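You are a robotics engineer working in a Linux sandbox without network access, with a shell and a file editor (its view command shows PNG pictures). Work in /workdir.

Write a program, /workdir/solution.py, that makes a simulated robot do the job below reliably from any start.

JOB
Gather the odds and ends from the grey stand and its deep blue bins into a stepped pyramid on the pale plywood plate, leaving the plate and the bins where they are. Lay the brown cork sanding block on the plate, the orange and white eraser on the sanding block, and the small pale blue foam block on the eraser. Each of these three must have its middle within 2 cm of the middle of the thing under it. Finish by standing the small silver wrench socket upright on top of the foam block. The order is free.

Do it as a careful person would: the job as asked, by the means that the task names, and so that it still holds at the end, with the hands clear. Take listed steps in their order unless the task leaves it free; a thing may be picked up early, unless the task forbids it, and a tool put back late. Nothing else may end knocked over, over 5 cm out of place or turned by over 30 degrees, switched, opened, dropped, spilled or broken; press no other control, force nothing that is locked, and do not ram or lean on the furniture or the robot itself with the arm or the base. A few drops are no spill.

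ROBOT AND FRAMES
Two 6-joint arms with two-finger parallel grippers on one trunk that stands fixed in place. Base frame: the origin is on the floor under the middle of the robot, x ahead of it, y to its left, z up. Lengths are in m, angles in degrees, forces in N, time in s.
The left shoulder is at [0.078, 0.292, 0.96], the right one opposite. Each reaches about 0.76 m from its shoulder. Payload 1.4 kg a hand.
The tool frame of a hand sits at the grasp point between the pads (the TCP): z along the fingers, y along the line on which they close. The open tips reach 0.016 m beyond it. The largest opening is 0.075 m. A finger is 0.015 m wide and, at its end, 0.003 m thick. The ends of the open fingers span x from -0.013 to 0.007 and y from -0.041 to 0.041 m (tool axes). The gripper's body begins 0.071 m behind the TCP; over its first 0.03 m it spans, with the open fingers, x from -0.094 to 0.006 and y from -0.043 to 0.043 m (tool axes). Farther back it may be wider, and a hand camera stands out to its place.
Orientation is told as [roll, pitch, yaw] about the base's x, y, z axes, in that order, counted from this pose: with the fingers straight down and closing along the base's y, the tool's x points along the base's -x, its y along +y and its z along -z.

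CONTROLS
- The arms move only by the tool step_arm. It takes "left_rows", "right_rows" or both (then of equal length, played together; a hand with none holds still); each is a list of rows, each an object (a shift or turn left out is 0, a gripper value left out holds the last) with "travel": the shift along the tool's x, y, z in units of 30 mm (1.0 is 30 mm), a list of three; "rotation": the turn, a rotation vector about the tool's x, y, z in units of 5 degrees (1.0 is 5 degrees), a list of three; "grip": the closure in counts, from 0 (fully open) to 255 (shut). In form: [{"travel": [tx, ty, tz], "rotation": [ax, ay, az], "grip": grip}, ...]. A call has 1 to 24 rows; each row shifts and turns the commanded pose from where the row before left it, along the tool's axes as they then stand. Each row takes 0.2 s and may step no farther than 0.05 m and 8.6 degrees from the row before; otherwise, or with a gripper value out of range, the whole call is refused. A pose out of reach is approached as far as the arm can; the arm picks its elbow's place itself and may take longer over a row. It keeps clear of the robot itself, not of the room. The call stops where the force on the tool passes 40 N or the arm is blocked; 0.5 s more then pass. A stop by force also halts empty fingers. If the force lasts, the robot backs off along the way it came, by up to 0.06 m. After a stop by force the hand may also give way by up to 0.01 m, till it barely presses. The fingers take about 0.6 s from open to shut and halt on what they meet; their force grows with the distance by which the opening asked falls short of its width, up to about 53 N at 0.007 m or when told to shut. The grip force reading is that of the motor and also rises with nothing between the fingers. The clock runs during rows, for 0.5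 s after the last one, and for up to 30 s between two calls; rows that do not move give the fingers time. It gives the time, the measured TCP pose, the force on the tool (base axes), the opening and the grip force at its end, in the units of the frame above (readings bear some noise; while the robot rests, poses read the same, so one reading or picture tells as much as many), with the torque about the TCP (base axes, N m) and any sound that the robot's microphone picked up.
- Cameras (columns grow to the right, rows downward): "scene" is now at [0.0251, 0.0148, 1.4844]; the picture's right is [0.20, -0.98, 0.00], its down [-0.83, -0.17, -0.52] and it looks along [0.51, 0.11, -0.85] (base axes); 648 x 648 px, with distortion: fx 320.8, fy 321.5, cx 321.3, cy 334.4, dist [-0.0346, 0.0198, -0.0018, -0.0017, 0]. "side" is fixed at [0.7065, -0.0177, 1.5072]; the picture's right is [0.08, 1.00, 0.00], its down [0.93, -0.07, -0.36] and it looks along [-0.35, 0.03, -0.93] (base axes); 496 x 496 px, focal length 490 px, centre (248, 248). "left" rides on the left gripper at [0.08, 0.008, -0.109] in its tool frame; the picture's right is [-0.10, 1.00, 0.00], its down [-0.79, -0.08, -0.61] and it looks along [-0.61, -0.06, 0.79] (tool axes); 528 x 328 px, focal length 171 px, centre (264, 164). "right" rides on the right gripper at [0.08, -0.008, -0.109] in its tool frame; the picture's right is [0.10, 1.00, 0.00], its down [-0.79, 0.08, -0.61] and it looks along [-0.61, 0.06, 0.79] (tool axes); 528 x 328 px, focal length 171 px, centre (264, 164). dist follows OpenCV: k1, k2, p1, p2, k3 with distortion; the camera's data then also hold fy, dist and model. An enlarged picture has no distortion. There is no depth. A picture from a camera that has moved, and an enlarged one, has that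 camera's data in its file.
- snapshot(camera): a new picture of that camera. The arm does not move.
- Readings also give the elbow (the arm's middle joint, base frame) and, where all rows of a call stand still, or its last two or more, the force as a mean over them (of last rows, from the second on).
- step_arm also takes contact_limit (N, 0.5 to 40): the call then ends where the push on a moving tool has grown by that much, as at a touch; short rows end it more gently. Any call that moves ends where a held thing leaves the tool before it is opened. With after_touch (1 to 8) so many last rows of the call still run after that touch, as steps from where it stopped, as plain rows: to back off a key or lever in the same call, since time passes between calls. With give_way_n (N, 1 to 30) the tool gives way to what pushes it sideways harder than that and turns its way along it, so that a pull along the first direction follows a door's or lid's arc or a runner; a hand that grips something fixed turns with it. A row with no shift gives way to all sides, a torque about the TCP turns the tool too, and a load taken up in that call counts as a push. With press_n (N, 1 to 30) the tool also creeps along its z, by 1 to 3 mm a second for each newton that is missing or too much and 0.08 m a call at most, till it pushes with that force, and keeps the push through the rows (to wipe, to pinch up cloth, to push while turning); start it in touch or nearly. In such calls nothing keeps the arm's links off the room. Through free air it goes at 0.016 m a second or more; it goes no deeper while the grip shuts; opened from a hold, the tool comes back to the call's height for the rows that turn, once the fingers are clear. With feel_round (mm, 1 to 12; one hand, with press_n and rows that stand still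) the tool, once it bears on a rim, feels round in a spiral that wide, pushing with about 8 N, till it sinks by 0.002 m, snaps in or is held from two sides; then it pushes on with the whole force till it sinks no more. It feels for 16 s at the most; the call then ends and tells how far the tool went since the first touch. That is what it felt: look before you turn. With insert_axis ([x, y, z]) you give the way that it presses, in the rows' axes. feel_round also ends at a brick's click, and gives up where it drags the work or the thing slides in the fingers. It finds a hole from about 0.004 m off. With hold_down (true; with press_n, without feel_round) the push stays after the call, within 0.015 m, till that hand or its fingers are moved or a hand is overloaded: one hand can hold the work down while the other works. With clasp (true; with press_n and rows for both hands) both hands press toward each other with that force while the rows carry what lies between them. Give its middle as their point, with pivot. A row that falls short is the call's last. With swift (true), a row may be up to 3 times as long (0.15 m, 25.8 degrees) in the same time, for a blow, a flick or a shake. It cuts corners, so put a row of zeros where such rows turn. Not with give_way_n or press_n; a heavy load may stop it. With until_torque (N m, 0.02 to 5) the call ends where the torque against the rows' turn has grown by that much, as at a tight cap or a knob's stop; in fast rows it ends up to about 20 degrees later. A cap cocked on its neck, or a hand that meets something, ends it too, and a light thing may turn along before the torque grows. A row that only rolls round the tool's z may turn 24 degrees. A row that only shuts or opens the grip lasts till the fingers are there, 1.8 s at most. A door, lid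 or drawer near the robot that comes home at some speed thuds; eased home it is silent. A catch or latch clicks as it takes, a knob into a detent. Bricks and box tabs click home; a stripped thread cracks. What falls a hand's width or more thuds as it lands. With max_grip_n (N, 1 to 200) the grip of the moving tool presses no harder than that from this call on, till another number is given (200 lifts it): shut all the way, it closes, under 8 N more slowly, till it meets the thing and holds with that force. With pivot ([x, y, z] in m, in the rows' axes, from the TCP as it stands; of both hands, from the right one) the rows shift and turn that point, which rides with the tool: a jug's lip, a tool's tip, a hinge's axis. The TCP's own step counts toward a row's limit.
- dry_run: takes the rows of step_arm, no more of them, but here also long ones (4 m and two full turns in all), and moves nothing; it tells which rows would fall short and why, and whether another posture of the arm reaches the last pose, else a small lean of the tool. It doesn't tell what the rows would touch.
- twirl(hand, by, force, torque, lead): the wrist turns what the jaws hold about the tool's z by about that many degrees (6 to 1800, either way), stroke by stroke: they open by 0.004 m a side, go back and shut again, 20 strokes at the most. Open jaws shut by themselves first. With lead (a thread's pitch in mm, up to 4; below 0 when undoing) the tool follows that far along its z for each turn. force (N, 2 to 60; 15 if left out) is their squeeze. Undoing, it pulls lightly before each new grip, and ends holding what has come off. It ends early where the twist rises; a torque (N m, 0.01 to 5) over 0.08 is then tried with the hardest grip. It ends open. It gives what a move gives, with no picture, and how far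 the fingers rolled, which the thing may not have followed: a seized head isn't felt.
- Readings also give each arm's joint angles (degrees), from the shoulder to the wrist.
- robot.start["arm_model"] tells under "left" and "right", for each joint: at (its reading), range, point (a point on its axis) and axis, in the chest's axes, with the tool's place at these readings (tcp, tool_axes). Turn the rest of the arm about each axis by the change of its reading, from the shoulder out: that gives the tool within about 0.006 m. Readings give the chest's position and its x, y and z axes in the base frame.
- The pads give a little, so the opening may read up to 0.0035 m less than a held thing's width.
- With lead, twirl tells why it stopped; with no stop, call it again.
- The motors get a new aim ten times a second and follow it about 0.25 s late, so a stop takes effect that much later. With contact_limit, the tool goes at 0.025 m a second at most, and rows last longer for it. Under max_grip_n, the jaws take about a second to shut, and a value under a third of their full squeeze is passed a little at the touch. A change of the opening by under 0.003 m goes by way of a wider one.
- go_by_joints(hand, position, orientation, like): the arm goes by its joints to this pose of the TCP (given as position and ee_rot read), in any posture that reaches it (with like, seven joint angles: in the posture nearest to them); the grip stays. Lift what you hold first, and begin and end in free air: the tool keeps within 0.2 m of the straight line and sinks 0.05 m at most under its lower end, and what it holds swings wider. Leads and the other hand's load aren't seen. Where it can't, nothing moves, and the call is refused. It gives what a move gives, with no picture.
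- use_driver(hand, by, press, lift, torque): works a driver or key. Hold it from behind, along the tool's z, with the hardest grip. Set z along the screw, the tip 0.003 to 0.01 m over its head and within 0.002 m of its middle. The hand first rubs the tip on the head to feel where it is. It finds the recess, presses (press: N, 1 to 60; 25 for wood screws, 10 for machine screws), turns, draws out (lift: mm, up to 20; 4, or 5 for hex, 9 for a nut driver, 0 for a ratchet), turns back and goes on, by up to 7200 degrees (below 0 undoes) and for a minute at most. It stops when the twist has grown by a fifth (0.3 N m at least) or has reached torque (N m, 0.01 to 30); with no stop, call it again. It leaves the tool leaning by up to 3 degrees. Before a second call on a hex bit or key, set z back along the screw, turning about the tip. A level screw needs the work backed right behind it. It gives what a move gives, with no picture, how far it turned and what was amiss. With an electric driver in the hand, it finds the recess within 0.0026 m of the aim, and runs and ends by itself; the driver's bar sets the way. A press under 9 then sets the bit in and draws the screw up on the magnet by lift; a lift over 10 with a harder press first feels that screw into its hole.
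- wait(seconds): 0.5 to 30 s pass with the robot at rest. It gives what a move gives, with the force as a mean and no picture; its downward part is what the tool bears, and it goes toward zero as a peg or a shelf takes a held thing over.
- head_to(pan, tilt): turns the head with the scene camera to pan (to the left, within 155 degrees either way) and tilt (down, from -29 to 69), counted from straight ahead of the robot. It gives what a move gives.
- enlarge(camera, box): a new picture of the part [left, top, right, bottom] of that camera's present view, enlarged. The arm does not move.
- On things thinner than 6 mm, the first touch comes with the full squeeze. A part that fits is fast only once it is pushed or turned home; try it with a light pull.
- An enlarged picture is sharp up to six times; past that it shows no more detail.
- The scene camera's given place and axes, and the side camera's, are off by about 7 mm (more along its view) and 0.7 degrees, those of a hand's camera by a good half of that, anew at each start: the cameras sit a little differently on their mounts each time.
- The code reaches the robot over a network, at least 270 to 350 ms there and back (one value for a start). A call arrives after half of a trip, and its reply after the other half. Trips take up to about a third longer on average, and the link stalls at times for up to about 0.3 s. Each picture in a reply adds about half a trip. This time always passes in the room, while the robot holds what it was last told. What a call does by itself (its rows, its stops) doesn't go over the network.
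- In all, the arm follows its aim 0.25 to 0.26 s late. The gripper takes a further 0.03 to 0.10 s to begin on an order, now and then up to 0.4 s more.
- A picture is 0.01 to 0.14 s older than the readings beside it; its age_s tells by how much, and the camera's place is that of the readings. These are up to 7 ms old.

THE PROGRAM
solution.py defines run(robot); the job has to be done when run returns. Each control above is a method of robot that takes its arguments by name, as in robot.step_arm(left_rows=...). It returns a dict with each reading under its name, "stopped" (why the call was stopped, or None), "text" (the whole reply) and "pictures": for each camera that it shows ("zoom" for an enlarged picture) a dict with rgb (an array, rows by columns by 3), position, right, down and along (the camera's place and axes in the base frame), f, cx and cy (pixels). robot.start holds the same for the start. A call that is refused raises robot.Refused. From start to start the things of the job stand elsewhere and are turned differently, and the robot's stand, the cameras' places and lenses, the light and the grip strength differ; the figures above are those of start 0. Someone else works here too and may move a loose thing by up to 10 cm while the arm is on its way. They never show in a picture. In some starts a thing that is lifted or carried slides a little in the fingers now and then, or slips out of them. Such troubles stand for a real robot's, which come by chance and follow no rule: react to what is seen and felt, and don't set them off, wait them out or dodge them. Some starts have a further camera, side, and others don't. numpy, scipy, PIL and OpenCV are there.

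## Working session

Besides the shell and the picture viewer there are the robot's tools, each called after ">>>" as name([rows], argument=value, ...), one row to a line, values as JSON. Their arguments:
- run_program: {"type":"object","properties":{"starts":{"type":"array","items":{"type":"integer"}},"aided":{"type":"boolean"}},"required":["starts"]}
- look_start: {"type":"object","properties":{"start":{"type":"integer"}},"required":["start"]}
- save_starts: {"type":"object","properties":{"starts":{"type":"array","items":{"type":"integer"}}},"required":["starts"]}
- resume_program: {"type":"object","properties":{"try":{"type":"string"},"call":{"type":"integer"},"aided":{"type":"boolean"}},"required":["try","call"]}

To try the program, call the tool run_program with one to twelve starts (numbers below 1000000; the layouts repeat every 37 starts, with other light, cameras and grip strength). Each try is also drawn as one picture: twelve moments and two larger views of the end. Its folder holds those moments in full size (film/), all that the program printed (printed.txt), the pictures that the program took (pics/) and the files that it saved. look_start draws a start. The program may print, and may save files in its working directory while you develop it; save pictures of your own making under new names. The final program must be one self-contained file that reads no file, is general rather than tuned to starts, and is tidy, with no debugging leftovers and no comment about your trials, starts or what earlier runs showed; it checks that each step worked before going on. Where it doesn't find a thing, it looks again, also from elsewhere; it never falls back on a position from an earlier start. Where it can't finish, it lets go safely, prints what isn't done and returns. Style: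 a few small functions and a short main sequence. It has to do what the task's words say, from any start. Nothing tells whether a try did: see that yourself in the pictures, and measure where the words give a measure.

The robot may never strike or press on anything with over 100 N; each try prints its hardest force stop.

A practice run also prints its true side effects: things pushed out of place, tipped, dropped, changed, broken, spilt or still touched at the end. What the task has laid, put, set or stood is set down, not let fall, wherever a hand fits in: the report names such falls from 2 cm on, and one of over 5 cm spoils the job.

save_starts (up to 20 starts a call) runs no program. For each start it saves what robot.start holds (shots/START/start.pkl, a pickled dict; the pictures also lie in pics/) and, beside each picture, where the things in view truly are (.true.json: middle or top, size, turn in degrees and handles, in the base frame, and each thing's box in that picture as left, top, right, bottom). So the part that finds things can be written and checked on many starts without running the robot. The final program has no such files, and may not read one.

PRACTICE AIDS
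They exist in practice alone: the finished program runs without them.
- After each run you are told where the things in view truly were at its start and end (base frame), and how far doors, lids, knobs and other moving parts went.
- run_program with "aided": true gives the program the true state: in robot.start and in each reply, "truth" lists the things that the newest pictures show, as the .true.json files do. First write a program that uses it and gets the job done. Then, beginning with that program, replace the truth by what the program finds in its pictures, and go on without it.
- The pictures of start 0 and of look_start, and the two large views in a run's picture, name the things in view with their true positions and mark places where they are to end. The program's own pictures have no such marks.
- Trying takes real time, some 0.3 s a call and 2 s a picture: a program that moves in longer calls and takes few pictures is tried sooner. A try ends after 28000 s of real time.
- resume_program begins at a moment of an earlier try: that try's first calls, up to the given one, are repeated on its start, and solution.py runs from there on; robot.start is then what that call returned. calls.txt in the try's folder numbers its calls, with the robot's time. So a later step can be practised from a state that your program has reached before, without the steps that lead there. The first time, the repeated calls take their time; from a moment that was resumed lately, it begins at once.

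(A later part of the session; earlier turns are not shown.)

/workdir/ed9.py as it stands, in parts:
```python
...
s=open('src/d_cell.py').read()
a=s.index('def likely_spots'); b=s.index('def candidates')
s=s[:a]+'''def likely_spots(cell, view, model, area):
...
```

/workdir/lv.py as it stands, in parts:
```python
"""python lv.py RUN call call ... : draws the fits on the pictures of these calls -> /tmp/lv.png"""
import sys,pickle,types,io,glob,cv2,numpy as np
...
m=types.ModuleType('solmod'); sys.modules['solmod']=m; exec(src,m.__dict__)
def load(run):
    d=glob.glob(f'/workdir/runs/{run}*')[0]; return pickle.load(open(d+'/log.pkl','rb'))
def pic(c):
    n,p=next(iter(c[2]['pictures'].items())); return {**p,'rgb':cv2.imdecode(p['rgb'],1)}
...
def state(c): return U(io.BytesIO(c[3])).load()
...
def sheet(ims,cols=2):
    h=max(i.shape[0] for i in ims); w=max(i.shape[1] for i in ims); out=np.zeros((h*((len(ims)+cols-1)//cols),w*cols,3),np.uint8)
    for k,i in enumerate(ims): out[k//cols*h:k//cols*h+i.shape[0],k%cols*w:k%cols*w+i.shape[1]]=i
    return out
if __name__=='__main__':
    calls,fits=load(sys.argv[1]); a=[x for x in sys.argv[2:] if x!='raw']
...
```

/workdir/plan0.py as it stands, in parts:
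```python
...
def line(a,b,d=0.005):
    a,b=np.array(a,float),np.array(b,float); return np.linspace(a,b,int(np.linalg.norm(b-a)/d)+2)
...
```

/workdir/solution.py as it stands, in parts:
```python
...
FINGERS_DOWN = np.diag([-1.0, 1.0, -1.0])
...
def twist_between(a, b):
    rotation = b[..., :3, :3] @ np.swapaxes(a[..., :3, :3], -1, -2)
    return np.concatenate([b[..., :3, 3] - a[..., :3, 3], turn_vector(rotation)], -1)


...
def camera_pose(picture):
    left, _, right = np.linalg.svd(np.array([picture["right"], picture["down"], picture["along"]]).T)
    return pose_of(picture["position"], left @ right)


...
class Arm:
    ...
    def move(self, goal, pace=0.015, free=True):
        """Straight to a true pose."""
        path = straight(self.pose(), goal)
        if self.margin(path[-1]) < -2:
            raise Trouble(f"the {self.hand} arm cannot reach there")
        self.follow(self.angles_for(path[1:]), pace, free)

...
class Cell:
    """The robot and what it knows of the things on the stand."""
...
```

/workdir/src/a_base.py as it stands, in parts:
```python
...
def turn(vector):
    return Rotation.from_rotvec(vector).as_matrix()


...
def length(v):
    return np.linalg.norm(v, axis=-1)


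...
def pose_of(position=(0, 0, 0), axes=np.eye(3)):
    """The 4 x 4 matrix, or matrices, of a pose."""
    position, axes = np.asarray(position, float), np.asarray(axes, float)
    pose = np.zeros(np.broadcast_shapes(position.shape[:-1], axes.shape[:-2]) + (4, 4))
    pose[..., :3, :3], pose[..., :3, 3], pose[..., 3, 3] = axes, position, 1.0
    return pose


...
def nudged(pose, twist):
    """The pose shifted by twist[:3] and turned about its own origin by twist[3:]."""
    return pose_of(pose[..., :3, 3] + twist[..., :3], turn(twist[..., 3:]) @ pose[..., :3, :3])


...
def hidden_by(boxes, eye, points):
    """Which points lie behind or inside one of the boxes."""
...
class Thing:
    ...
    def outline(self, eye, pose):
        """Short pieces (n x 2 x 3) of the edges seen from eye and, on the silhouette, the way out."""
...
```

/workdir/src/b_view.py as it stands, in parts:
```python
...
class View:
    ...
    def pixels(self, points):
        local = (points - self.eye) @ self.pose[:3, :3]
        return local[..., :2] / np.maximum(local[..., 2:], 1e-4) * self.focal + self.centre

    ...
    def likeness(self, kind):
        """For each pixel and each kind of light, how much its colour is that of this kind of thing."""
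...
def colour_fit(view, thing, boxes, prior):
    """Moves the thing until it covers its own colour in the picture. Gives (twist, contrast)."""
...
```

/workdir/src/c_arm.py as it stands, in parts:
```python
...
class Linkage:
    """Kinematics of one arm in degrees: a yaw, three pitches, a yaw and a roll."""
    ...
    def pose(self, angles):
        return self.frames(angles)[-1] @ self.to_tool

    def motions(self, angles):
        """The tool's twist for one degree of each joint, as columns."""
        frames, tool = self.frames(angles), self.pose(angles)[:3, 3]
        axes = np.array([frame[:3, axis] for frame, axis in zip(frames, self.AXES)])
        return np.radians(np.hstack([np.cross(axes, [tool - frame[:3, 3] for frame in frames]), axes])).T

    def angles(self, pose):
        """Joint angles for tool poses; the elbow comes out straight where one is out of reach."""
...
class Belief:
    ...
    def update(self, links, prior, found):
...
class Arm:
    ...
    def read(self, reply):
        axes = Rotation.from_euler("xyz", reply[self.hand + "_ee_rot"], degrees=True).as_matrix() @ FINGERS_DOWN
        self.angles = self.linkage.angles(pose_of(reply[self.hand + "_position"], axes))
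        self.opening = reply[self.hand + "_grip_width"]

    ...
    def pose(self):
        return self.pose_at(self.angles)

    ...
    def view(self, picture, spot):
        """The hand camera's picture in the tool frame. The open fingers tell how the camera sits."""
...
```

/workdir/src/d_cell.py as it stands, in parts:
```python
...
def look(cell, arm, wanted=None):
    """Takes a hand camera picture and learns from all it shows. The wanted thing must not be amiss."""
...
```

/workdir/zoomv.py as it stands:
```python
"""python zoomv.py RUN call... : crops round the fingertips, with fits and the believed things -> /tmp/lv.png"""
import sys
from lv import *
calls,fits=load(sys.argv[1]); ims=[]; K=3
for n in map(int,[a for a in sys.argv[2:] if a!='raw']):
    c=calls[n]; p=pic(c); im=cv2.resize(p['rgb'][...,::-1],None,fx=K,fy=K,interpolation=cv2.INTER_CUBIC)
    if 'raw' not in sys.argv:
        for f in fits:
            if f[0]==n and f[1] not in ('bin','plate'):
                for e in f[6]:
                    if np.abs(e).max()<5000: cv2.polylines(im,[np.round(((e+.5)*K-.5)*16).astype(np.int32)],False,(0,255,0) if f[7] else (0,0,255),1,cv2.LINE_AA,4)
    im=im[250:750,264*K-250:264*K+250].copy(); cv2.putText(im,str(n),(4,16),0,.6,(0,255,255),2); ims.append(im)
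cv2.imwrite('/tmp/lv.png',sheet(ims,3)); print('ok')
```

```bash
cd /workdir; cat > tru.py <<'E'
"""python tru.py RUN first last [kinds] : true places of stack things relative to the block, and the believed ones"""
import sys
from lv import *
np.set_printoptions(precision=0,suppress=True,linewidth=200)
calls,fits=load(sys.argv[1]); NM={'sanding block':'block','eraser':'eraser','foam offcut':'foam','wrench socket':'socket','plywood hatch blank':'plate'}
kinds=sys.argv[4:] or ['eraser','foam','socket']; T={}; last=None
for n,c in enumerate(calls[:int(sys.argv[3])+2]):
    for t in c[2].get('truth') or []:
        if t['name'] in NM: T[NM[t['name']]]=t
    if int(sys.argv[2])<=n<=int(sys.argv[3]):
        o=np.array(T['block']['centre']); s=' '.join(f"{k[0]}{(np.array(T[k]['centre'])-o)*1000}t{T[k].get('tilt')}y{T[k]['yaw']:.0f}" for k in kinds if k in T)
        if c[0]=='step_arm':
            h='left' if 'left_rows' in c[1] else 'right'; s+=f"  tcp{np.array(c[2][h+'_position'])*1000} F{np.array(c[2][h+'_contact_force'])} w{c[2][h+'_grip_width']*1000:.0f}"
        else:
            nxt=next((d for d in calls[n+1:] if d[3]),None); cell=state(c); B={k:t.pose for k,t in cell.things.items()}
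            B.update({a.held.kind:a.pose()@a.held.pose for a in cell.arms if a.held})
            if 'block' in B: s+='  BELIEF(before) '+' '.join(f"{k[0]}{(B[k]-B['block'])[:3,3]*1000}" for k in kinds if k in B)
        print(n,c[0][:4],s)
E
python tru.py 017_start11 95 104; python tru.py 017_start11 139 151;  python tru.py 017_start11 174 185; python zoomv.py 017_start11 90 100 104 149 178 181
```

```text
95 snap e[ 2. -4. 21.]t0y-90 f[10. -3. 76.]t2y-92 s[-83. -73. -13.]t0y-35  BELIEF(before) e[ 3. -4. 21.] f[ 3. -3. 80.] s[-84. -74. -13.]
96 step e[ 2. -4. 21.]t0y-90 f[ 5.  0. 67.]t1y-93 s[-83. -73. -13.]t0y-35  tcp[ 464. -130.  725.] F[ 4. -7. -2.] w34
97 step e[ 2. -4. 21.]t0y-90 f[ 8. -5. 76.]t2y-93 s[-83. -73. -13.]t0y-35  tcp[ 467. -134.  734.] F[ 4. -5. -2.] w34
98 step e[ 2. -4. 21.]t0y-90 f[ 6. -4. 74.]t2y-93 s[-83. -73. -13.]t0y-35  tcp[ 465. -133.  732.] F[ 2. -1.  0.] w34
99 step e[ 2. -4. 21.]t0y-90 f[ 5. -4. 42.]t1y-93 s[-83. -73. -13.]t0y-35  tcp[ 464. -132.  699.] F[-2.  1.  1.] w34
100 snap e[ 2. -4. 21.]t0y-90 f[ 5. -4. 42.]t1y-93 s[-83. -73. -13.]t0y-35  BELIEF(before) e[ 3. -4. 21.] f[ 2. -3. 45.] s[-83. -74. -13.]
101 step e[ 2. -4. 21.]t0y-90 f[ 9. -8. 39.]t3y-94 s[-83. -73. -13.]t0y-35  tcp[ 468. -138.  696.] F[ 5. -8. -0.] w34
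102 step e[ 3. -4. 21.]t0y-90 f[ 9. -9. 38.]t0y-94 s[-83. -73. -13.]t0y-35  tcp[ 468. -137.  695.] F[-1.  0.  2.] w64
103 step e[ 3. -4. 21.]t0y-90 f[ 9. -9. 38.]t0y-94 s[-83. -73. -13.]t0y-35  tcp[ 469. -138.  750.] F[ 4. -5. -1.] w64
104 snap e[ 3. -4. 21.]t0y-90 f[ 9. -9. 38.]t0y-94 s[-83. -73. -13.]t0y-35  BELIEF(before) e[ 3. -4. 20.] f[ 6. -9. 38.] s[-83. -74. -13.]
139 snap e[ 3. -4. 21.]t0y-90 f[ 1. -4. 38.]t0y-92 s[  0.  -4. 105.]t0y-35  BELIEF(before) e[ 3. -4. 20.] f[ 1. -4. 38.] s[  2.  -4. 106.]
140 step e[ 3. -4. 21.]t0y-90 f[ 1. -4. 38.]t0y-92 s[ 1. -4. 72.]t0y-35  tcp[ 476. -110.  710.] F[ 0. -1. -0.] w18
141 snap e[ 3. -4. 21.]t0y-90 f[ 1. -4. 38.]t0y-92 s[ 1. -4. 72.]t0y-35  BELIEF(before) e[10. -6. 20.] f[ 1. -4. 38.] s[ 3. -3. 73.]
142 step e[ 3. -4. 21.]t0y-90 f[ 1. -4. 38.]t0y-92 s[-3. -5. 70.]t1y-35  tcp[ 472. -111.  709.] F[ 3.  1. -3.] w18
143 step e[ 3. -4. 21.]t0y-90 f[ 1. -4. 38.]t0y-92 s[ 0. -3. 74.]t1y-35  tcp[ 475. -109.  712.] F[ 5.  1. -2.] w18
144 step e[ 3. -4. 21.]t0y-90 f[ 1. -4. 38.]t0y-92 s[-2. -4. 73.]t0y-35  tcp[ 472. -111.  711.] F[-3. -2.  2.] w18
145 step e[ 3. -4. 21.]t0y-90 f[ 1. -4. 38.]t0y-92 s[-2. -3. 72.]t0y-35  tcp[ 473. -110.  710.] F[-6. -2.  1.] w18
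146 step e[ 3. -4. 21.]t0y-90 f[ 1. -4. 37.]t0y-92 s[ 3. -1. 62.]t1y-35  tcp[ 477. -109.  700.] F[-2. -0.  1.] w18
147 step e[ 3. -4. 21.]t0y-90 f[ 2. -4. 37.]t0y-92 s[ 3. -1. 62.]t0y-35  tcp[ 477. -108.  700.] F[1. 0. 2.] w48
148 step e[ 3. -4. 21.]t0y-90 f[ 2. -4. 37.]t0y-92 s[ 3. -1. 62.]t0y-35  tcp[ 477. -108.  750.] F[ 1. -1. -2.] w48
149 snap e[ 3. -4. 21.]t0y-90 f[ 2. -4. 37.]t0y-92 s[ 3. -1. 62.]t0y-35  BELIEF(before) e[10. -6. 20.] f[ 1. -4. 38.] s[ 5. -2. 63.]
150 step e[ 3. -4. 21.]t0y-90 f[ 2. -4. 37.]t0y-92 s[ 3. -1. 62.]t0y-35  tcp[ 479. -108.  762.] F[ 0.  1. -2.] w48
151 snap e[ 3. -4. 21.]t0y-90 f[ 2. -4. 37.]t0y-92 s[ 3. -1. 62.]t0y-35  BELIEF(before) e[10. -6. 20.] f[ 2. -3. 38.] s[ 4. -1. 63.]
174 snap e[ 3. -4. 21.]t0y-90 f[ 2. -4. 38.]t0y-92 s[ 75.  -6. -13.]t0y-92  BELIEF(before) e[ 8. -6. 21.] f[ 1. -4. 38.] s[ 76.  -6. -12.]
175 step e[ 3. -4. 21.]t0y-90 f[ 2. -4. 38.]t0y-92 s[ 75.  -6. -13.]t0y-92  tcp[ 477. -112.  673.] F[-1. -2.  2.] w34
176 step e[ 3. -4. 21.]t0y-90 f[ 2. -3. 69.]t0y-92 s[ 75.  -6. -13.]t0y-92  tcp[ 478. -111.  705.] F[ 5.  2. -3.] w34
177 step e[ 3. -4. 21.]t0y-90 f[ 5. -4. 82.]t1y-97 s[ 75.  -6. -13.]t0y-92  tcp[ 482. -114.  719.] F[ 2.  1. -3.] w34
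178 snap e[ 3. -4. 21.]t0y-90 f[ 5. -4. 82.]t1y-97 s[ 75.  -6. -13.]t0y-92  BELIEF(before) e[ 8. -6. 21.] f[ 6. -6. 82.] s[ 76.  -6. -12.]
179 step e[ 3. -4. 21.]t0y-90 f[12. -6. 82.]t1y-95 s[ 75.  -6. -13.]t0y-92  tcp[ 489. -116.  719.] F[ 9.  4. -3.] w34
180 step e[ 3. -4. 21.]t0y-90 f[10. -6. 47.]t0y-95 s[ 75.  -6. -13.]t0y-92  tcp[ 486. -115.  682.] F[-5. -2.  2.] w34
181 snap e[ 3. -4. 21.]t0y-90 f[10. -6. 47.]t0y-95 s[ 75.  -6. -13.]t0y-92  BELIEF(before) e[12. -5. 20.] f[12. -5. 45.] s[ 76.  -6. -12.]
182 step e[ 3. -4. 21.]t0y-90 f[13. -5. 38.]t1y-95 s[ 75.  -6. -13.]t0y-92  tcp[ 489. -112.  673.] F[6. 2. 1.] w34
183 step e[ 3. -4. 21.]t0y-90 f[51. -6. -8.]t161y-90 s[ 75.  -6. -13.]t0y-92  tcp[ 488. -113.  673.] F[3. 0. 2.] w64
184 step e[ 3. -4. 21.]t0y-90 f[51. -6. -8.]t161y-90 s[ 75.  -6. -13.]t0y-92  tcp[ 488. -113.  723.] F[ 5.  1. -2.] w64
185 snap e[ 3. -4. 21.]t0y-90 f[51. -6. -8.]t161y-90 s[ 75.  -6. -13.]t0y-92  BELIEF(before) e[12. -5. 20.] f[14. -4. 38.] s[ 76.  -6. -12.]
ok
```

View /tmp/lv.png

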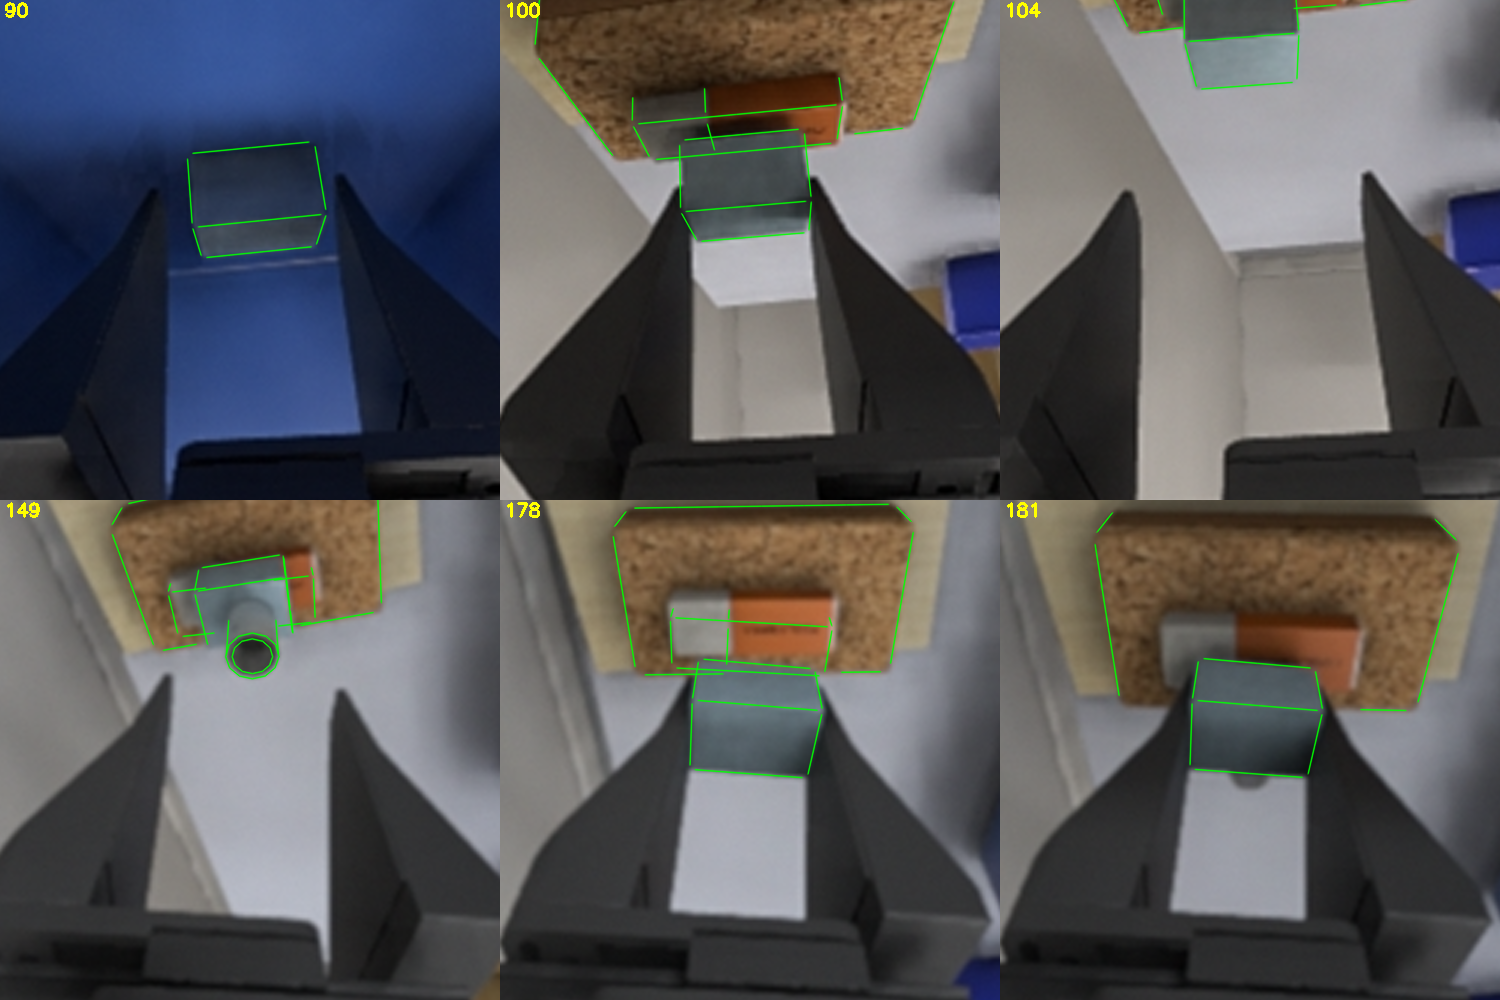

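```bash
cd /workdir; cat > rep.py <<'E'
"""replays one look offline: rep.replay(calls,n,wanted) -> cell,arm,view,records"""
import sys,types,pickle,io
from lv import *
class Bot:
    def __init__(s,calls,n): s.calls,s.n=calls,n; s.start={'pictures':{k:{**p,'rgb':np.zeros((648,648,3) if k=='scene' else (328,528,3),np.uint8)} for k,p in calls[0][2]['pictures'].items()}}
    def snapshot(s,camera): return {'pictures':{camera:pic(s.calls[s.n])}}
def cell_at(calls,n):
    cell=state(calls[n]); cell.robot=Bot(calls,n); cell.head.robot=cell.robot
    if not hasattr(cell,'stand'): cell.stand=None; cell.untouched=False
    for a in cell.arms:
        a.robot=cell.robot
        if not hasattr(a,'snags'): a.snags=[]
        if a.held and a.held.kind=='eraser': a.held.__class__=m.Eraser
    if 'eraser' in cell.things: cell.things['eraser'].__class__=m.Eraser
    return cell,next(a for a in cell.arms if a.hand==calls[n][1]['camera'])
def draw(im,view,thing,pose,boxes,K,c):
    P=thing.outline(view.eye,pose)[0]; P=P[~m.hidden_by(boxes,view.eye,P.mean(1))]
    for e in view.pixels(P): cv2.polylines(im,[np.int32(np.clip(((e+.5)*K-.5)*16,-1e5,1e5))],False,c,1,cv2.LINE_AA,4)
if __name__=='__main__':
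    np.set_printoptions(precision=1,suppress=True,linewidth=200)
    calls,_=load(sys.argv[1]); kind=sys.argv[2]; ims=[]; old=m.fit
    for n in map(int,sys.argv[3:]):
        cell,arm=cell_at(calls,n)
        def f(view,thing,boxes,prior):
            r=old(view,thing,boxes,prior)
            if thing.kind==kind:
                tw,c=m.colour_fit(view,thing,boxes,prior); K=5
                print(n,'sd',np.sqrt(np.diag(prior))[:3]*1000,'colour',tw[:3]*1000,np.degrees(tw[3:]),f'{c:.2f}','final',r.twist[:3]*1000,np.degrees(r.twist[3:]),f'{r.contrast:.2f} {r.strength:.2f}')
                L=view.likeness(thing.colour).max(2); L=np.nan_to_num((L-np.nanmin(L))/(np.nanmax(L)-np.nanmin(L)),nan=.5)
                for base in (view.rgb[...,::-1].astype(np.uint8),cv2.cvtColor(np.uint8(L*255),cv2.COLOR_GRAY2BGR)):
                    im=cv2.resize(base,None,fx=K,fy=K,interpolation=cv2.INTER_CUBIC)
                    draw(im,view,thing,m.nudged(thing.pose,tw),boxes,K,(0,255,255)); draw(im,view,thing,m.nudged(thing.pose,r.twist),boxes,K,(0,255,0))
                    c0=np.int32(view.pixels(thing.middle)*K).clip(190); im=im[c0[1]-150:c0[1]+150,c0[0]-190:c0[0]+190].copy(); cv2.putText(im,str(n),(4,16),0,.6,(0,255,255),2); ims.append(im)
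            return r
        m.fit=f; m.look(cell,arm); m.fit=old
    cv2.imwrite('/tmp/lv.png',sheet(ims,4)); print('ok')
E
python rep.py 017_start11 eraser 118 139 141 178
```

```text
118 sd [4.3 4.3 1.7] colour [6.5 0.1 0.5] [ 0.1 -0.2 -0.7] 0.92 final [ 1.4  0.3 -0.6] [-0.1 -0.   0.5] 0.92 0.47
139 sd [6.2 6.2 2.4] colour [ 4.9 -0.  -3.1] [0.1 0.  2.6] 0.95 final [ 6.4 -1.2 -0.2] [ 0.  -0.1 -1. ] 0.95 0.51
141 sd [1.6 1.4 1.5] colour [-1.1  1.6 -1.2] [-0.1  0.1  4.1] 0.92 final [0.6 0.1 0.1] [ 0.   0.  -1.4] 0.92 0.59
178 sd [7.2 7.2 1.8] colour [ 5.4 -0.9  0.4] [ 0.2 -0.1 -2.4] 0.95 final [ 4.6 -0.7 -0.7] [-0.1  0.   1.8] 0.95 0.48
ok
```

View /tmp/lv.png

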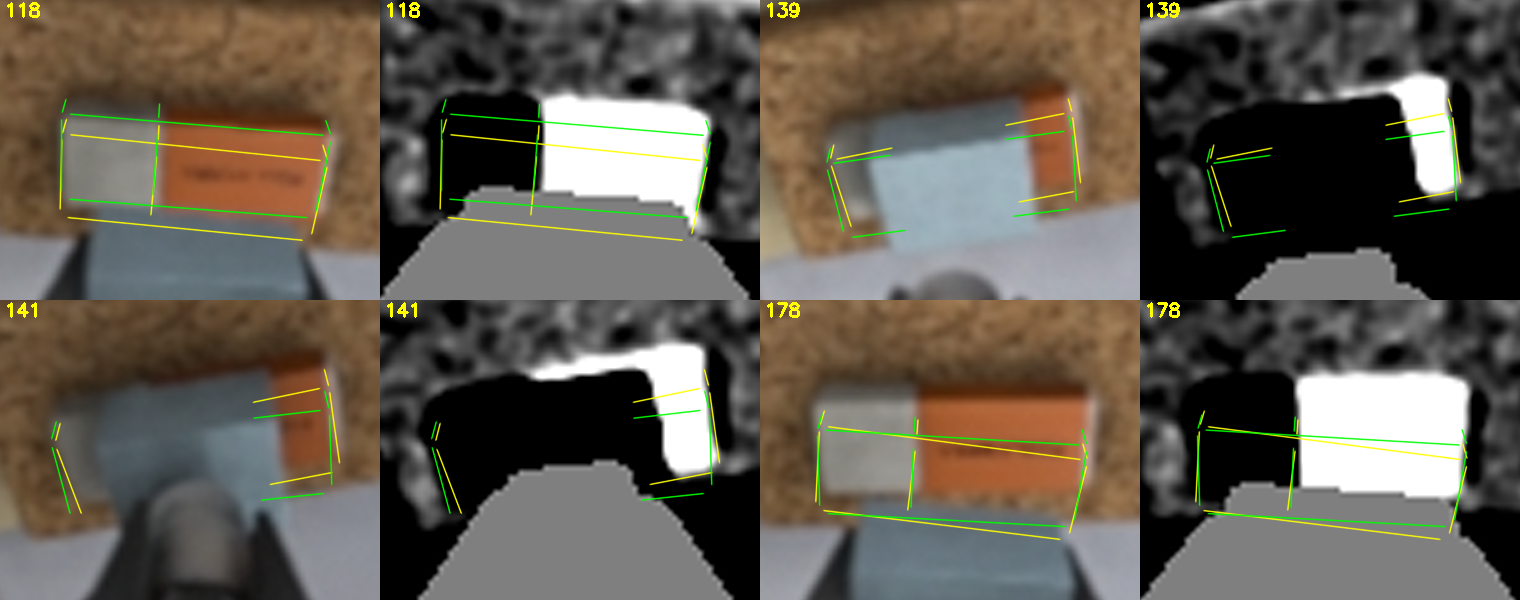

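```bash
cd /workdir; cat > t25.py <<'E'
import sys,glob,pickle
from lv import *
from scipy.spatial.transform import Rotation
np.set_printoptions(precision=1,suppress=True,linewidth=220)
NM={'sanding block':'block','eraser':'eraser','foam offcut':'foam','wrench socket':'socket'}
def tool(r,h): return m.pose_of(r[h+'_position'],Rotation.from_euler('xyz',r[h+'_ee_rot'],degrees=True).as_matrix()@m.FINGERS_DOWN)
close,opn=[],[]
for d in sorted(glob.glob('runs/01[0247]_*')):
    calls,_=pickle.load(open(d+'/log.pkl','rb')); last=calls[0][2]; hold=None
    for n,c in enumerate(calls):
        if c[0]!='step_arm': continue
        h='left' if 'left_rows' in c[1] else 'right'; rows=c[1][h+'_rows']; r=c[2]; T={NM[t['name']]:t for t in r.get('truth') or [] if t['name'] in NM}
        if 'grip' in rows[0]:
            dp=np.subtract(r[h+'_position'],last[h+'_position'])*1000
            if rows[0]['grip']==255 and r[h+'_grip_width']>.01:
                close.append(np.r_[dp,r['t']-last['t']]); P=tool(r,h)
                k=min(T,key=lambda k:m.length(np.array(T[k]['centre'])-P[:3,3])) if T else None
                hold=(h,k,(np.array(T[k]['centre'])-P[:3,3])@P[:3,:3],P,T[k].get('tilt',0)) if k else None
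            elif hold: opn.append(np.r_[dp,r['t']-last['t']]); hold=None
        elif hold and hold[0]==h and hold[1] in T and r[h+'_grip_width']>.01:
            P=tool(r,h); t=T[hold[1]]; rel=(np.array(t['centre'])-P[:3,3])@P[:3,:3]; R=P[:3,:3]@hold[3][:3,:3].T; exp=np.degrees(np.arccos(min(1,R[2,2])))
            if abs(t.get('tilt',0)-exp)>5.5 and hold[4]<3 or (m.length(rel-hold[2])>.005 and m.length((P-hold[3])[:3,3])<.08):
                print(d[5:],n,hold[1],'rel',(rel-hold[2])*1000,'world',(P[:3,:3]@(rel-hold[2]))*1000,'tilt',t.get('tilt'),f'exp {exp:.0f}',f'tool pitch {np.degrees(np.arccos(-P[2,2])):.0f}'); hold=(h,hold[1],rel,P,99)
        last=r
for name,a in (('close',close),('open',opn)):
    a=np.array(a); print(name,len(a),'dz pct',np.percentile(a[:,2],[0,2,10,50,90,100]),'dxy pct',np.percentile(m.length(a[:,:2]),[50,90,98,100]))
E
python t25.py; python - <<'E'
import glob,re,numpy as np
out={}
for f in sorted(glob.glob('/workdir/runs/01[247]_*/trace.txt')):
    L=open(f).read().splitlines(); kind=None; mv=[]
    for l in L:
        if '] PLACE ' in l: kind=l.split()[-1]; mv=[]
        elif kind and ' move ' in l: mv.append((int(l.split('miss')[0].split()[-1]),np.array(l.split('miss')[1].strip(' []').split(),float)))
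        elif kind and ' grip ' in l: out.setdefault(kind,[]).append((round(float(np.hypot(*mv[-1][1][:2])),1),mv[-1][1][2],mv[-1][0])); kind=None
for k,v in out.items():
    v=np.array(v); print(k,len(v),'lateral',np.sort(v[:,0])[::-1][:12],'median',np.median(v[:,0]),'z pct',np.percentile(v[:,1],[0,10,50,90,100]))
E
```

```text
010_start0 20 block rel [10.1 -2.6  4. ] world [-4.3 -3.  -9.9] tilt 3 exp 1 tool pitch 45
010_start7 56 eraser rel [13.6  4.5 15.4] world [-12.8  -6.6 -15.3] tilt 5 exp 2 tool pitch 1
012_start4 29 block rel [28.7  7.4  3.4] world [-16.1   6.6 -24.2] tilt 3 exp 0 tool pitch 50
012_start6 195 eraser rel [-3.1 -3.6  2.1] world [ 1.9 -4.4 -2. ] tilt 1 exp 2 tool pitch 2
014_start18 54 block rel [-1.7 -2.  11.8] world [ 8.4 -5.4 -6.9] tilt 9 exp 3 tool pitch 47
014_start18 77 block rel [ 5.8 -0.5  3.4] world [-1.4  0.5 -6.6] tilt 18 exp 1 tool pitch 47
014_start22 37 block rel [  6.8  19.2 -10.7] world [ -9.8 -20.7   2.5] tilt 3 exp 9 tool pitch 41
017_start11 68 eraser rel [-2.8 19.9 14.2] world [ 10.3  19.5 -11. ] tilt 1 exp 7 tool pitch 36
017_start11 93 foam rel [-0.4  7.1  2.3] world [ 7.4 -1.1 -0.8] tilt 2 exp 1 tool pitch 34
close 127 dz pct [-6.5 -5.5 -1.8 -0.2  0.6  4.8] dxy pct [1.8 3.2 3.9 5. ]
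open 125 dz pct [-6.8 -3.4 -1.8 -0.1  0.4  1.5] dxy pct [0.6 1.9 3.1 5.8]
block 25 lateral [6.7 5.3 5.  4.8 3.4 3.  2.7 2.4 2.4 2.4 2.2 1.8] median 1.7 z pct [ 1.2   1.54  2.6   5.98 13.3 ]
eraser 26 lateral [4.8 4.7 4.4 3.2 3.1 2.7 2.7 2.3 2.  2.  1.9 1.8] median 1.65 z pct [-0.4   0.25  2.05  5.6   5.8 ]
foam 30 lateral [7.  5.6 5.2 4.6 4.  2.7 2.7 2.7 2.5 2.3 2.3 2.2] median 2.0 z pct [-0.4   0.8   2.05  3.65  7.8 ]
socket 24 lateral [4.5 4.4 3.7 3.3 2.2 2.1 1.8 1.6 1.6 1.5 1.4 1.3] median 1.3 z pct [-1.3  -0.3   0.4   2.67  4.9 ]
```

```bash
cd /workdir; cat > t26.py <<'E'
"""python t26.py RUN first last : commanded minus read joint angles"""
import sys
from lv import *
from scipy.spatial.transform import Rotation
np.set_printoptions(precision=2,suppress=True,linewidth=220,floatmode='fixed',sign=' ')
def tool(r,h): return m.pose_of(r[h+'_position'],Rotation.from_euler('xyz',r[h+'_ee_rot'],degrees=True).as_matrix()@m.FINGERS_DOWN)
def series(calls):
    st=calls[0][2]; L={h:m.Linkage(st,h) for h in ('left','right')}; cmd={h:tool(st,h) for h in L}; q={h:L[h].angles(cmd[h]) for h in L}; t=0
    for n,c in enumerate(calls):
        if c[0]!='step_arm': continue
        h='left' if 'left_rows' in c[1] else 'right'; r=c[2]; a0=L[h].angles(cmd[h]); path=[]
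        for row in c[1][h+'_rows']:
            cmd[h]=cmd[h]@m.pose_of(np.array(row.get('travel',(0,0,0)))*.03,m.turn(np.radians(5*np.array(row.get('rotation',(0,0,0.)))))); path.append(L[h].angles(cmd[h]))
        a=L[h].angles(cmd[h]); q1=L[h].angles(tool(r,h)); bad=bool(r['stopped']) or 'out of reach' in r['text']
        yield dict(n=n,h=h,a0=a0,a=a,q0=q[h],q=q1,grip='grip' in c[1][h+'_rows'][0],bad=bad,t=r['t'],t0=t,path=np.array(path),w=r[h+'_grip_width'],L=L[h])
        q[h]=q1; t=r['t']
        if bad: return
if __name__=='__main__':
    calls,_=load(sys.argv[1])
    for s in series(calls):
        if int(sys.argv[2])<=s['n']<=int(sys.argv[3]): print(s['n'],s['h'][0],'G' if s['grip'] else ' ',f"{s['t']-s['t0']:.1f}",'da',(s['a']-s['a0'])[:5],'dq',(s['q']-s['q0'])[:5],'e',(s['a']-s['q'])[:5])
E
python t26.py 017_start11 128 184; python t26.py 017_start20 85 102
```

```text
128 r G 5.3 da [ 0.00  0.00  0.00  0.00  0.00] dq [ 0.00 -0.01 -0.03  0.05  0.01] e [ 0.13 -1.29  0.66 -0.01  0.03]
129 r   2.2 da [ -5.89 -13.72  43.51 -31.14  -2.12] dq [ -5.61 -15.86  44.45 -30.92  -1.77] e [-0.15  0.84 -0.28 -0.23 -0.31]
131 r   2.9 da [-0.11  6.66 -2.47 -3.36 -0.17] dq [-0.01  6.52 -1.62 -3.91 -0.10] e [-0.25  0.98 -1.13  0.31 -0.39]
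133 r   2.0 da [-0.14  0.20 -0.50  0.38 -0.07] dq [-0.05  0.36 -0.90  0.15 -0.23] e [-0.35  0.82 -0.74  0.55 -0.22]
134 r   1.6 da [-0.09  5.53 -1.91 -3.75  0.48] dq [-0.11  5.62 -2.09 -2.86  0.10] e [-0.33  0.73 -0.55 -0.35  0.16]
136 r G 3.0 da [ 0.00  0.00  0.00  0.00  0.00] dq [-0.18  0.07 -0.18  0.07  0.20] e [-0.15  0.66 -0.37 -0.41 -0.03]
137 r   1.7 da [-0.16 -7.38  2.55  4.55  0.14] dq [ 0.00 -5.74  2.00  3.96  0.01] e [-0.31 -0.98  0.18  0.18  0.10]
138 r   2.2 da [  5.89   4.72 -35.54  31.61  -0.62] dq [  5.45   2.86 -34.27  30.99   0.05] e [ 0.13  0.88 -1.10  0.80 -0.57]
140 r   2.7 da [ 0.17  4.32 -0.22 -4.06 -0.15] dq [ 0.17  4.92 -1.54 -2.69 -0.26] e [ 0.12  0.28  0.22 -0.57 -0.46]
142 r   2.0 da [ 0.23 -2.23  1.77 -0.97 -0.27] dq [ 0.24 -0.53  1.48 -0.83 -0.43] e [ 0.11 -1.43  0.51 -0.71 -0.30]
143 r   1.3 da [-0.06 -0.19  0.07 -0.28  0.57] dq [ 0.03 -0.72  0.40 -0.74  0.14] e [ 0.02 -0.90  0.18 -0.25  0.12]
144 r   1.2 da [-0.15  1.86 -0.70  0.98  0.02] dq [-0.13  0.15  0.21  0.28  0.03] e [-0.00  0.82 -0.73  0.45  0.11]
145 r   1.3 da [ 0.21  0.21 -0.36  0.04 -0.03] dq [ 0.12  0.34 -0.49  0.29 -0.01] e [ 0.09  0.69 -0.60  0.20  0.09]
146 r   1.6 da [-0.11  1.53 -0.16 -2.25  0.01] dq [-0.03  1.46 -0.48 -1.97  0.05] e [ 0.02  0.76 -0.28 -0.08  0.04]
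147 r G 1.5 da [ 0.00  0.00  0.00  0.00  0.00] dq [ 0.03 -0.00  0.01 -0.01 -0.00] e [-0.01  0.76 -0.29 -0.08  0.04]
148 r   2.0 da [ 0.03 -7.89 -0.72  6.94  0.05] dq [ 0.05 -5.83 -0.99  7.10 -0.01] e [-0.04 -1.30 -0.02 -0.24  0.10]
150 r   8.7 da [ 0.01 -0.73 -1.26  2.05  0.06] dq [-0.05 -1.15 -0.89  1.68  0.09] e [ 0.02 -0.88 -0.39  0.13  0.08]
152 r   2.8 da [ 0.10  5.16  1.39 -4.66 -0.19] dq [ 0.11  3.65  0.65 -4.09 -0.07] e [ 0.00  0.63  0.35 -0.44 -0.05]
154 r   2.7 da [-0.03  3.97 -0.39 -3.92 -0.19] dq [ 0.04  4.01 -0.01 -3.80 -0.22] e [-0.07  0.60 -0.03 -0.56 -0.01]
156 r G 3.2 da [ 0.00  0.00  0.00  0.00  0.00] dq [-0.01  0.11 -0.08 -0.31  0.07] e [-0.05  0.49  0.05 -0.25 -0.08]
157 r   1.7 da [ 0.04 -5.33  0.08  4.08 -0.10] dq [-0.12 -3.37 -0.11  4.11  0.03] e [ 0.11 -1.47  0.24 -0.27 -0.21]
158 r   3.1 da [ -5.21  23.60 -31.38  11.78  -1.78] dq [ -4.93  21.93 -31.34  12.38  -1.68] e [-0.17  0.20  0.20 -0.88 -0.31]
160 r   2.4 da [-0.08  6.27 -5.11 -1.26  0.27] dq [ 0.01  6.05 -4.85 -2.01  0.06] e [-0.25  0.41 -0.07 -0.13 -0.11]
162 r   1.9 da [-0.03  0.71 -1.35  1.54  0.36] dq [ 0.00  0.47 -0.67  0.70  0.02] e [-0.29  0.65 -0.75  0.70  0.23]
163 r   1.7 da [-0.03  2.70 -2.91  0.44  0.08] dq [-0.03  2.53 -2.95  1.12 -0.07] e [-0.30  0.82 -0.71  0.02  0.38]
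164 r G 1.4 da [ 0.00  0.00  0.00  0.00  0.00] dq [-0.07  0.56 -1.30  0.43  0.28] e [-0.22  0.25  0.59 -0.40  0.10]
165 r   2.1 da [ -0.05 -11.96   8.36   2.50   0.10] dq [ -0.06 -10.38   8.27   2.00   0.09] e [-0.22 -1.33  0.68  0.09  0.10]
167 r G 2.8 da [ 0.00  0.00  0.00  0.00  0.00] dq [-0.01 -0.39  0.71 -0.02  0.01] e [-0.20 -0.94 -0.03  0.11  0.09]
168 r   3.3 da [  5.24 -18.18  24.39  -6.71   3.82] dq [  5.01 -17.75  23.26  -5.70   3.58] e [ 0.03 -1.36  1.09 -0.89  0.32]
170 r   2.7 da [ 0.12  5.52  1.10 -5.21  0.28] dq [ 0.09  3.61  1.78 -5.41  0.32] e [ 0.07  0.55  0.42 -0.68  0.29]
172 r   2.0 da [ 0.06  0.14 -0.83 -0.24 -0.43] dq [ 0.07  0.10 -0.20 -0.43 -0.04] e [ 0.06  0.59 -0.21 -0.49 -0.11]
173 r   1.6 da [-0.02  3.72 -0.96 -2.63 -0.23] dq [ 0.01  3.71 -0.90 -2.74 -0.20] e [ 0.04  0.61 -0.26 -0.38 -0.14]
175 r G 3.6 da [ 0.00  0.00  0.00  0.00  0.00] dq [-0.02  0.12  0.21 -0.73 -0.09] e [ 0.06  0.49 -0.47  0.35 -0.06]
176 r   1.7 da [-0.01 -5.93  2.03  2.85 -0.22] dq [-0.03 -4.60  1.37  2.87  0.05] e [ 0.09 -0.84  0.19  0.33 -0.33]
177 r   1.3 da [-1.31 -0.35 -3.60  4.19  0.67] dq [-0.88 -0.36 -2.57  4.05  0.18] e [-0.34 -0.83 -0.84  0.47  0.17]
179 r   2.0 da [ 0.02 -0.21  0.82 -2.05 -1.01] dq [-0.09 -0.15  0.04 -1.53 -0.76] e [-0.24 -0.90 -0.06 -0.04 -0.08]
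180 r   1.8 da [ 0.22  6.09 -1.16 -3.59  0.62] dq [ 0.12  5.23 -1.59 -2.89  0.30] e [-0.13 -0.04  0.36 -0.75  0.24]
182 r   2.4 da [ 0.37  0.75  1.64 -2.83 -0.69] dq [ 0.24  0.75  0.61 -2.49 -0.30] e [-0.01 -0.03  1.39 -1.08 -0.16]
183 r G 1.4 da [ 0.00  0.00  0.00  0.00  0.00] dq [-0.03 -0.07  0.18 -0.11 -0.00] e [ 0.02  0.04  1.21 -0.97 -0.15]
184 r   2.1 da [ 0.04 -7.79  0.34  6.82 -0.02] dq [ 0.01 -6.59  1.18  5.63  0.01] e [ 0.05 -1.16  0.36  0.22 -0.18]
85 r   4.6 da [ 18.85  98.22 -53.03  -8.56  -0.62] dq [ 17.81  97.45 -52.21  -8.97   0.03] e [ 0.35  0.97 -0.94  0.37 -0.02]
87 r   2.2 da [ 0.96  2.99 -6.17  3.21 -0.31] dq [ 1.13  3.26 -6.80  3.31 -0.34] e [ 0.19  0.70 -0.32  0.26  0.01]
89 r   2.4 da [ 0.03  4.83 -2.99 -1.69 -0.04] dq [ 0.03  4.79 -2.84 -1.68  0.13] e [ 0.19  0.73 -0.46  0.25 -0.16]
91 r   2.3 da [ 0.07  5.47 -4.31 -1.06 -0.09] dq [ 0.27  5.69 -5.09 -0.07 -0.27] e [-0.02  0.50  0.32 -0.75  0.02]
93 r G 3.0 da [ 0.00  0.00  0.00  0.00  0.00] dq [ 0.02  0.30  0.76 -1.05 -0.00] e [-0.03  0.21 -0.44  0.30  0.02]
94 r   1.7 da [ 0.22 -6.86  5.47  1.56 -0.12] dq [ 0.11 -5.81  4.94  1.73  0.01] e [ 0.07 -0.85  0.09  0.13 -0.11]
95 r   2.1 da [  7.09 -33.95  45.52 -12.25  -0.58] dq [  7.10 -34.21  45.39 -11.74  -0.59] e [ 0.06 -0.59  0.22 -0.38 -0.10]
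97 r   2.2 da [-1.60  2.90 -3.10  4.83  2.80] dq [-1.24  1.58 -2.30  4.09  2.15] e [-0.30  0.73 -0.57  0.36  0.55]
98 r   1.3 da [ 0.77  0.07 -0.04  0.16  0.15] dq [ 0.27  0.17 -0.08  0.23  0.44] e [ 0.20  0.63 -0.53  0.30  0.27]
99 r   1.7 da [ 0.03  4.72  0.88 -5.51 -0.59] dq [ 0.21  4.47  0.84 -5.51 -0.25] e [ 0.02  0.89 -0.49  0.30 -0.08]
101 r   2.3 da [-0.40  2.11 -1.18 -0.94  0.61] dq [-0.16  2.24 -0.99 -0.91  0.22] e [-0.22  0.76 -0.68  0.26  0.31]
102 r G 1.4 da [ 0.00  0.00  0.00  0.00  0.00] dq [-0.03  0.20 -0.41  0.30  0.05] e [-0.19  0.55 -0.26 -0.04  0.26]
```

```bash
cd /workdir; cat > t27.py <<'E'
import glob,pickle
from t26 import *
S=[]
for d in sorted(glob.glob('runs/01[247]_*')):
    calls,_=pickle.load(open(d+'/log.pkl','rb')); prev={}
    for s in series(calls):
        s['d']=d[5:]; s['prev']=prev.get(s['h']); prev[s['h']]=s; s['z']=s['L'].pose(s['q'])[2,3]; s['J']=s['L'].motions(s['q']); del s['L']; s['rows']=calls[s['n']][1][s['h']+'_rows']
        if not s['bad']: S.append(s)
pickle.dump(S,open('/tmp/S.pkl','wb'))
G=[s for s in S if s['grip'] and s['z']>.74 and s['prev'] and not s['prev']['grip']]
print(len(S),len(G))
for j in range(5):
    e0=np.array([(s['a0']-s['q0'])[j] for s in G]); e1=np.array([(s['a']-s['q'])[j] for s in G]); print(j,'e0 sd',e0.std().round(2),'e1 sd',e1.std().round(2),'|dq| pct',np.percentile(abs(e1-e0),[50,75,90,100]),'slope',np.polyfit(e0,e1,1))
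print('tcp move in free grip calls mm',np.percentile([m.length(s['J'][:3]@(s['q']-s['q0']))*1000 for s in G],[25,50,75,90,100]))
# monotone short moves
M=[s for s in S if not s['grip'] and len(s['path'])<=6 and s['z']>.64]
import matplotlib; matplotlib.use('Agg')
E
python t27.py 2>&1 | grep -v "Error\|Trace\|File\|import"; cat > t28.py <<'E'
import pickle,numpy as np,cv2
S=pickle.load(open('/tmp/S.pkl','rb')); M=[s for s in S if not s['grip'] and len(s['path'])<=6 and s['z']>.66]
ims=[]
for mode in (0,1):
  for j in range(1,4):
    im=np.full((400,500,3),255,np.uint8); cv2.line(im,(0,200),(500,200),(180,)*3); cv2.line(im,(250,0),(250,400),(180,)*3)
    for k in (-1,1): cv2.line(im,(0,200+100*k),(500,200+100*k),(220,)*3)
    for s in M:
        x=(s['q']-s['q0'])[j] if mode==0 else (s['a']-s['q0'])[j]; y=(s['a']-s['q'])[j]
        cv2.circle(im,(int(250+x*(30 if mode==0 else 80)),int(200-y*100)),1,(200,0,0) if s['w']>.07 or s['h']=='left' else (0,0,200),-1)
    cv2.putText(im,f'joint {j}: e vs '+('dq (30px/deg)' if mode==0 else 'a-q0 (80px/deg)'),(4,14),0,.5,(0,0,0)); ims.append(im)
cv2.imwrite('/tmp/lv.png',np.vstack([np.hstack(ims[:3]),np.hstack(ims[3:])])); print('ok',len(M))
E
python t28.py
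```

```text
2312 60
0 e0 sd 0.37 e1 sd 0.3 |dq| pct [ 0.09  0.18  0.27  0.48] slope [ 0.74 -0.01]
1 e0 sd 0.47 e1 sd 0.4 |dq| pct [ 0.10  0.18  0.29  0.63] slope [ 0.80  0.07]
2 e0 sd 0.52 e1 sd 0.41 |dq| pct [ 0.26  0.33  0.59  1.19] slope [ 0.58 -0.11]
3 e0 sd 0.45 e1 sd 0.33 |dq| pct [ 0.11  0.22  0.43  1.04] slope [ 0.58  0.04]
4 e0 sd 0.27 e1 sd 0.25 |dq| pct [ 0.08  0.16  0.26  0.42] slope [ 0.78  0.02]
tcp move in free grip calls mm [ 0.96  1.65  2.34  3.31  4.14]
    ^^^^^^^^^^^^^^^^^
ok 822
```

View /tmp/lv.png

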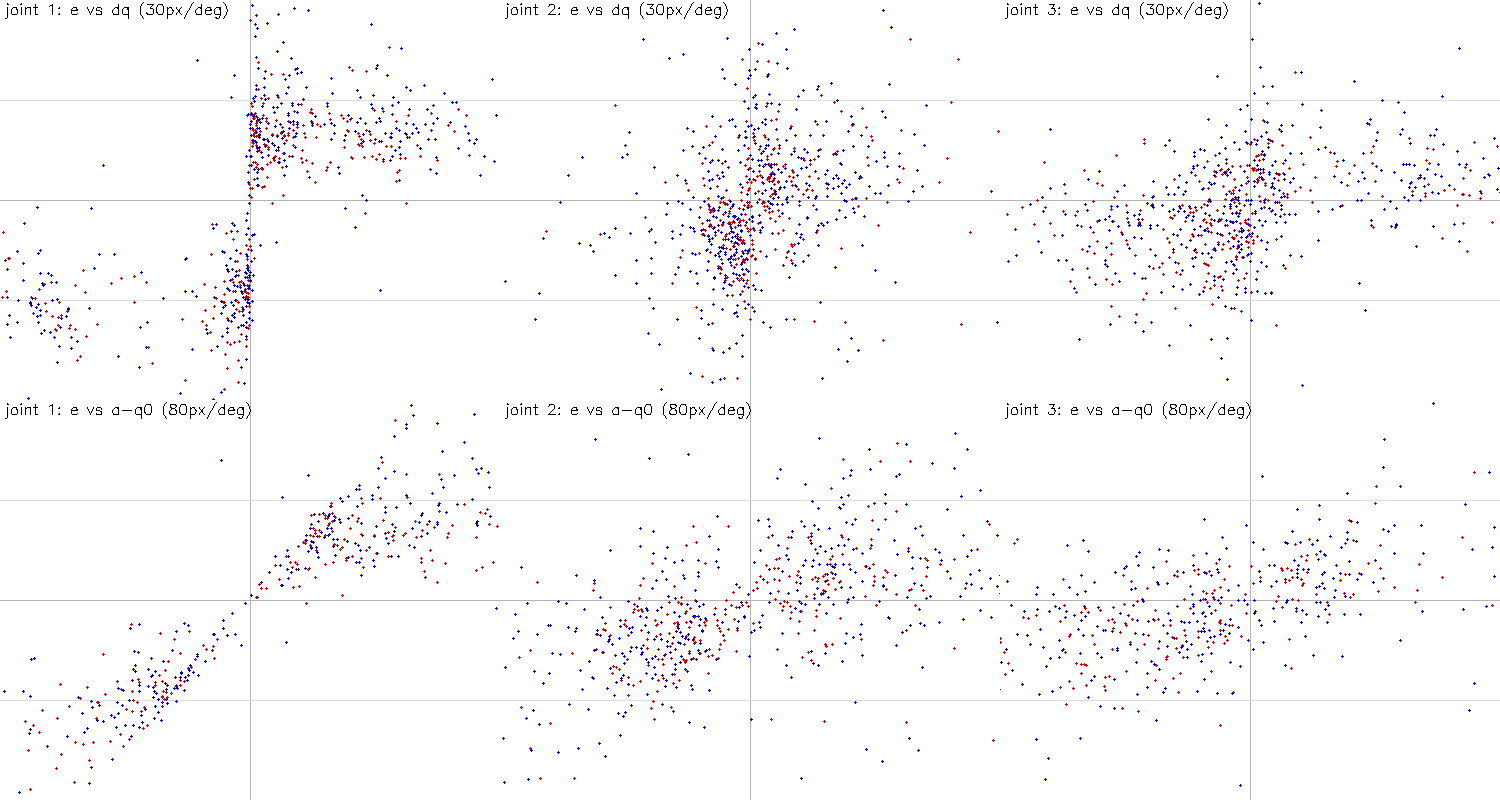

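```bash
cd /workdir; cat > t29.py <<'E'
import glob,pickle
from t26 import *
D=[]
for d in sorted(glob.glob('runs/017_*')):
    calls,_=pickle.load(open(d+'/log.pkl','rb')); st=calls[0][2]
    mount={h:np.linalg.inv(tool(st,h))@m.camera_pose(st['pictures'][h]) for h in ('left','right')}
    for n,c in enumerate(calls):
        if c[0]=='snapshot' and calls[n-1][0]=='step_arm':
            h=c[1]['camera']; P=m.camera_pose(c[2]['pictures'][h])@np.linalg.inv(mount[h]); e=m.twist_between(tool(calls[n-1][2],h),P); D.append(np.r_[e[:3]*1000,np.degrees(e[3:])])
D=np.array(D); print(len(D),'shift pct',np.percentile(m.length(D[:,:3]),[25,50,75,90,99]),'turn',np.percentile(m.length(D[:,3:]),[25,50,75,90,99]))
print({k:v for k,v in c[2]['pictures'][h].items() if k!='rgb'} if c[0]=='snapshot' else '', [ (k,list(c[2].keys())) for k,c in enumerate(calls) if c[0]=='snapshot'][0])
E
python t29.py; cat > exp3.py <<'E'

def _run(robot):
    cell = Cell(robot); arm = cell.arms[1]; rng = np.random.default_rng(0)
    home = pose_of((0.45, -0.15, 0.76), FINGERS_DOWN)
    arm.move(home, 0.03)
    for k in range(12):
        goal = nudged(home, np.r_[rng.normal(size=2) * 0.002, [0, -0.012, -0.04][k % 3], 0, 0, 0])
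        arm.move(goal, [0.015, 0.005][k // 3 % 2]); out = [(arm.pose() - goal)[:3, 3] * 1000]
        for _ in range(4):
            arm.read(robot.wait(seconds=0.5)); out.append((arm.pose() - goal)[:3, 3] * 1000)
        print(k, *out)
E
cat src/*.py tail.py exp3.py > solution.py
```

```text
452 shift pct [ 0.44  0.73  1.12  1.41  2.90] turn [ 0.06  0.08  0.11  0.13  0.27]
 (8, ['stopped', 'text', 'taken', 'truth', 'pictures'])
```

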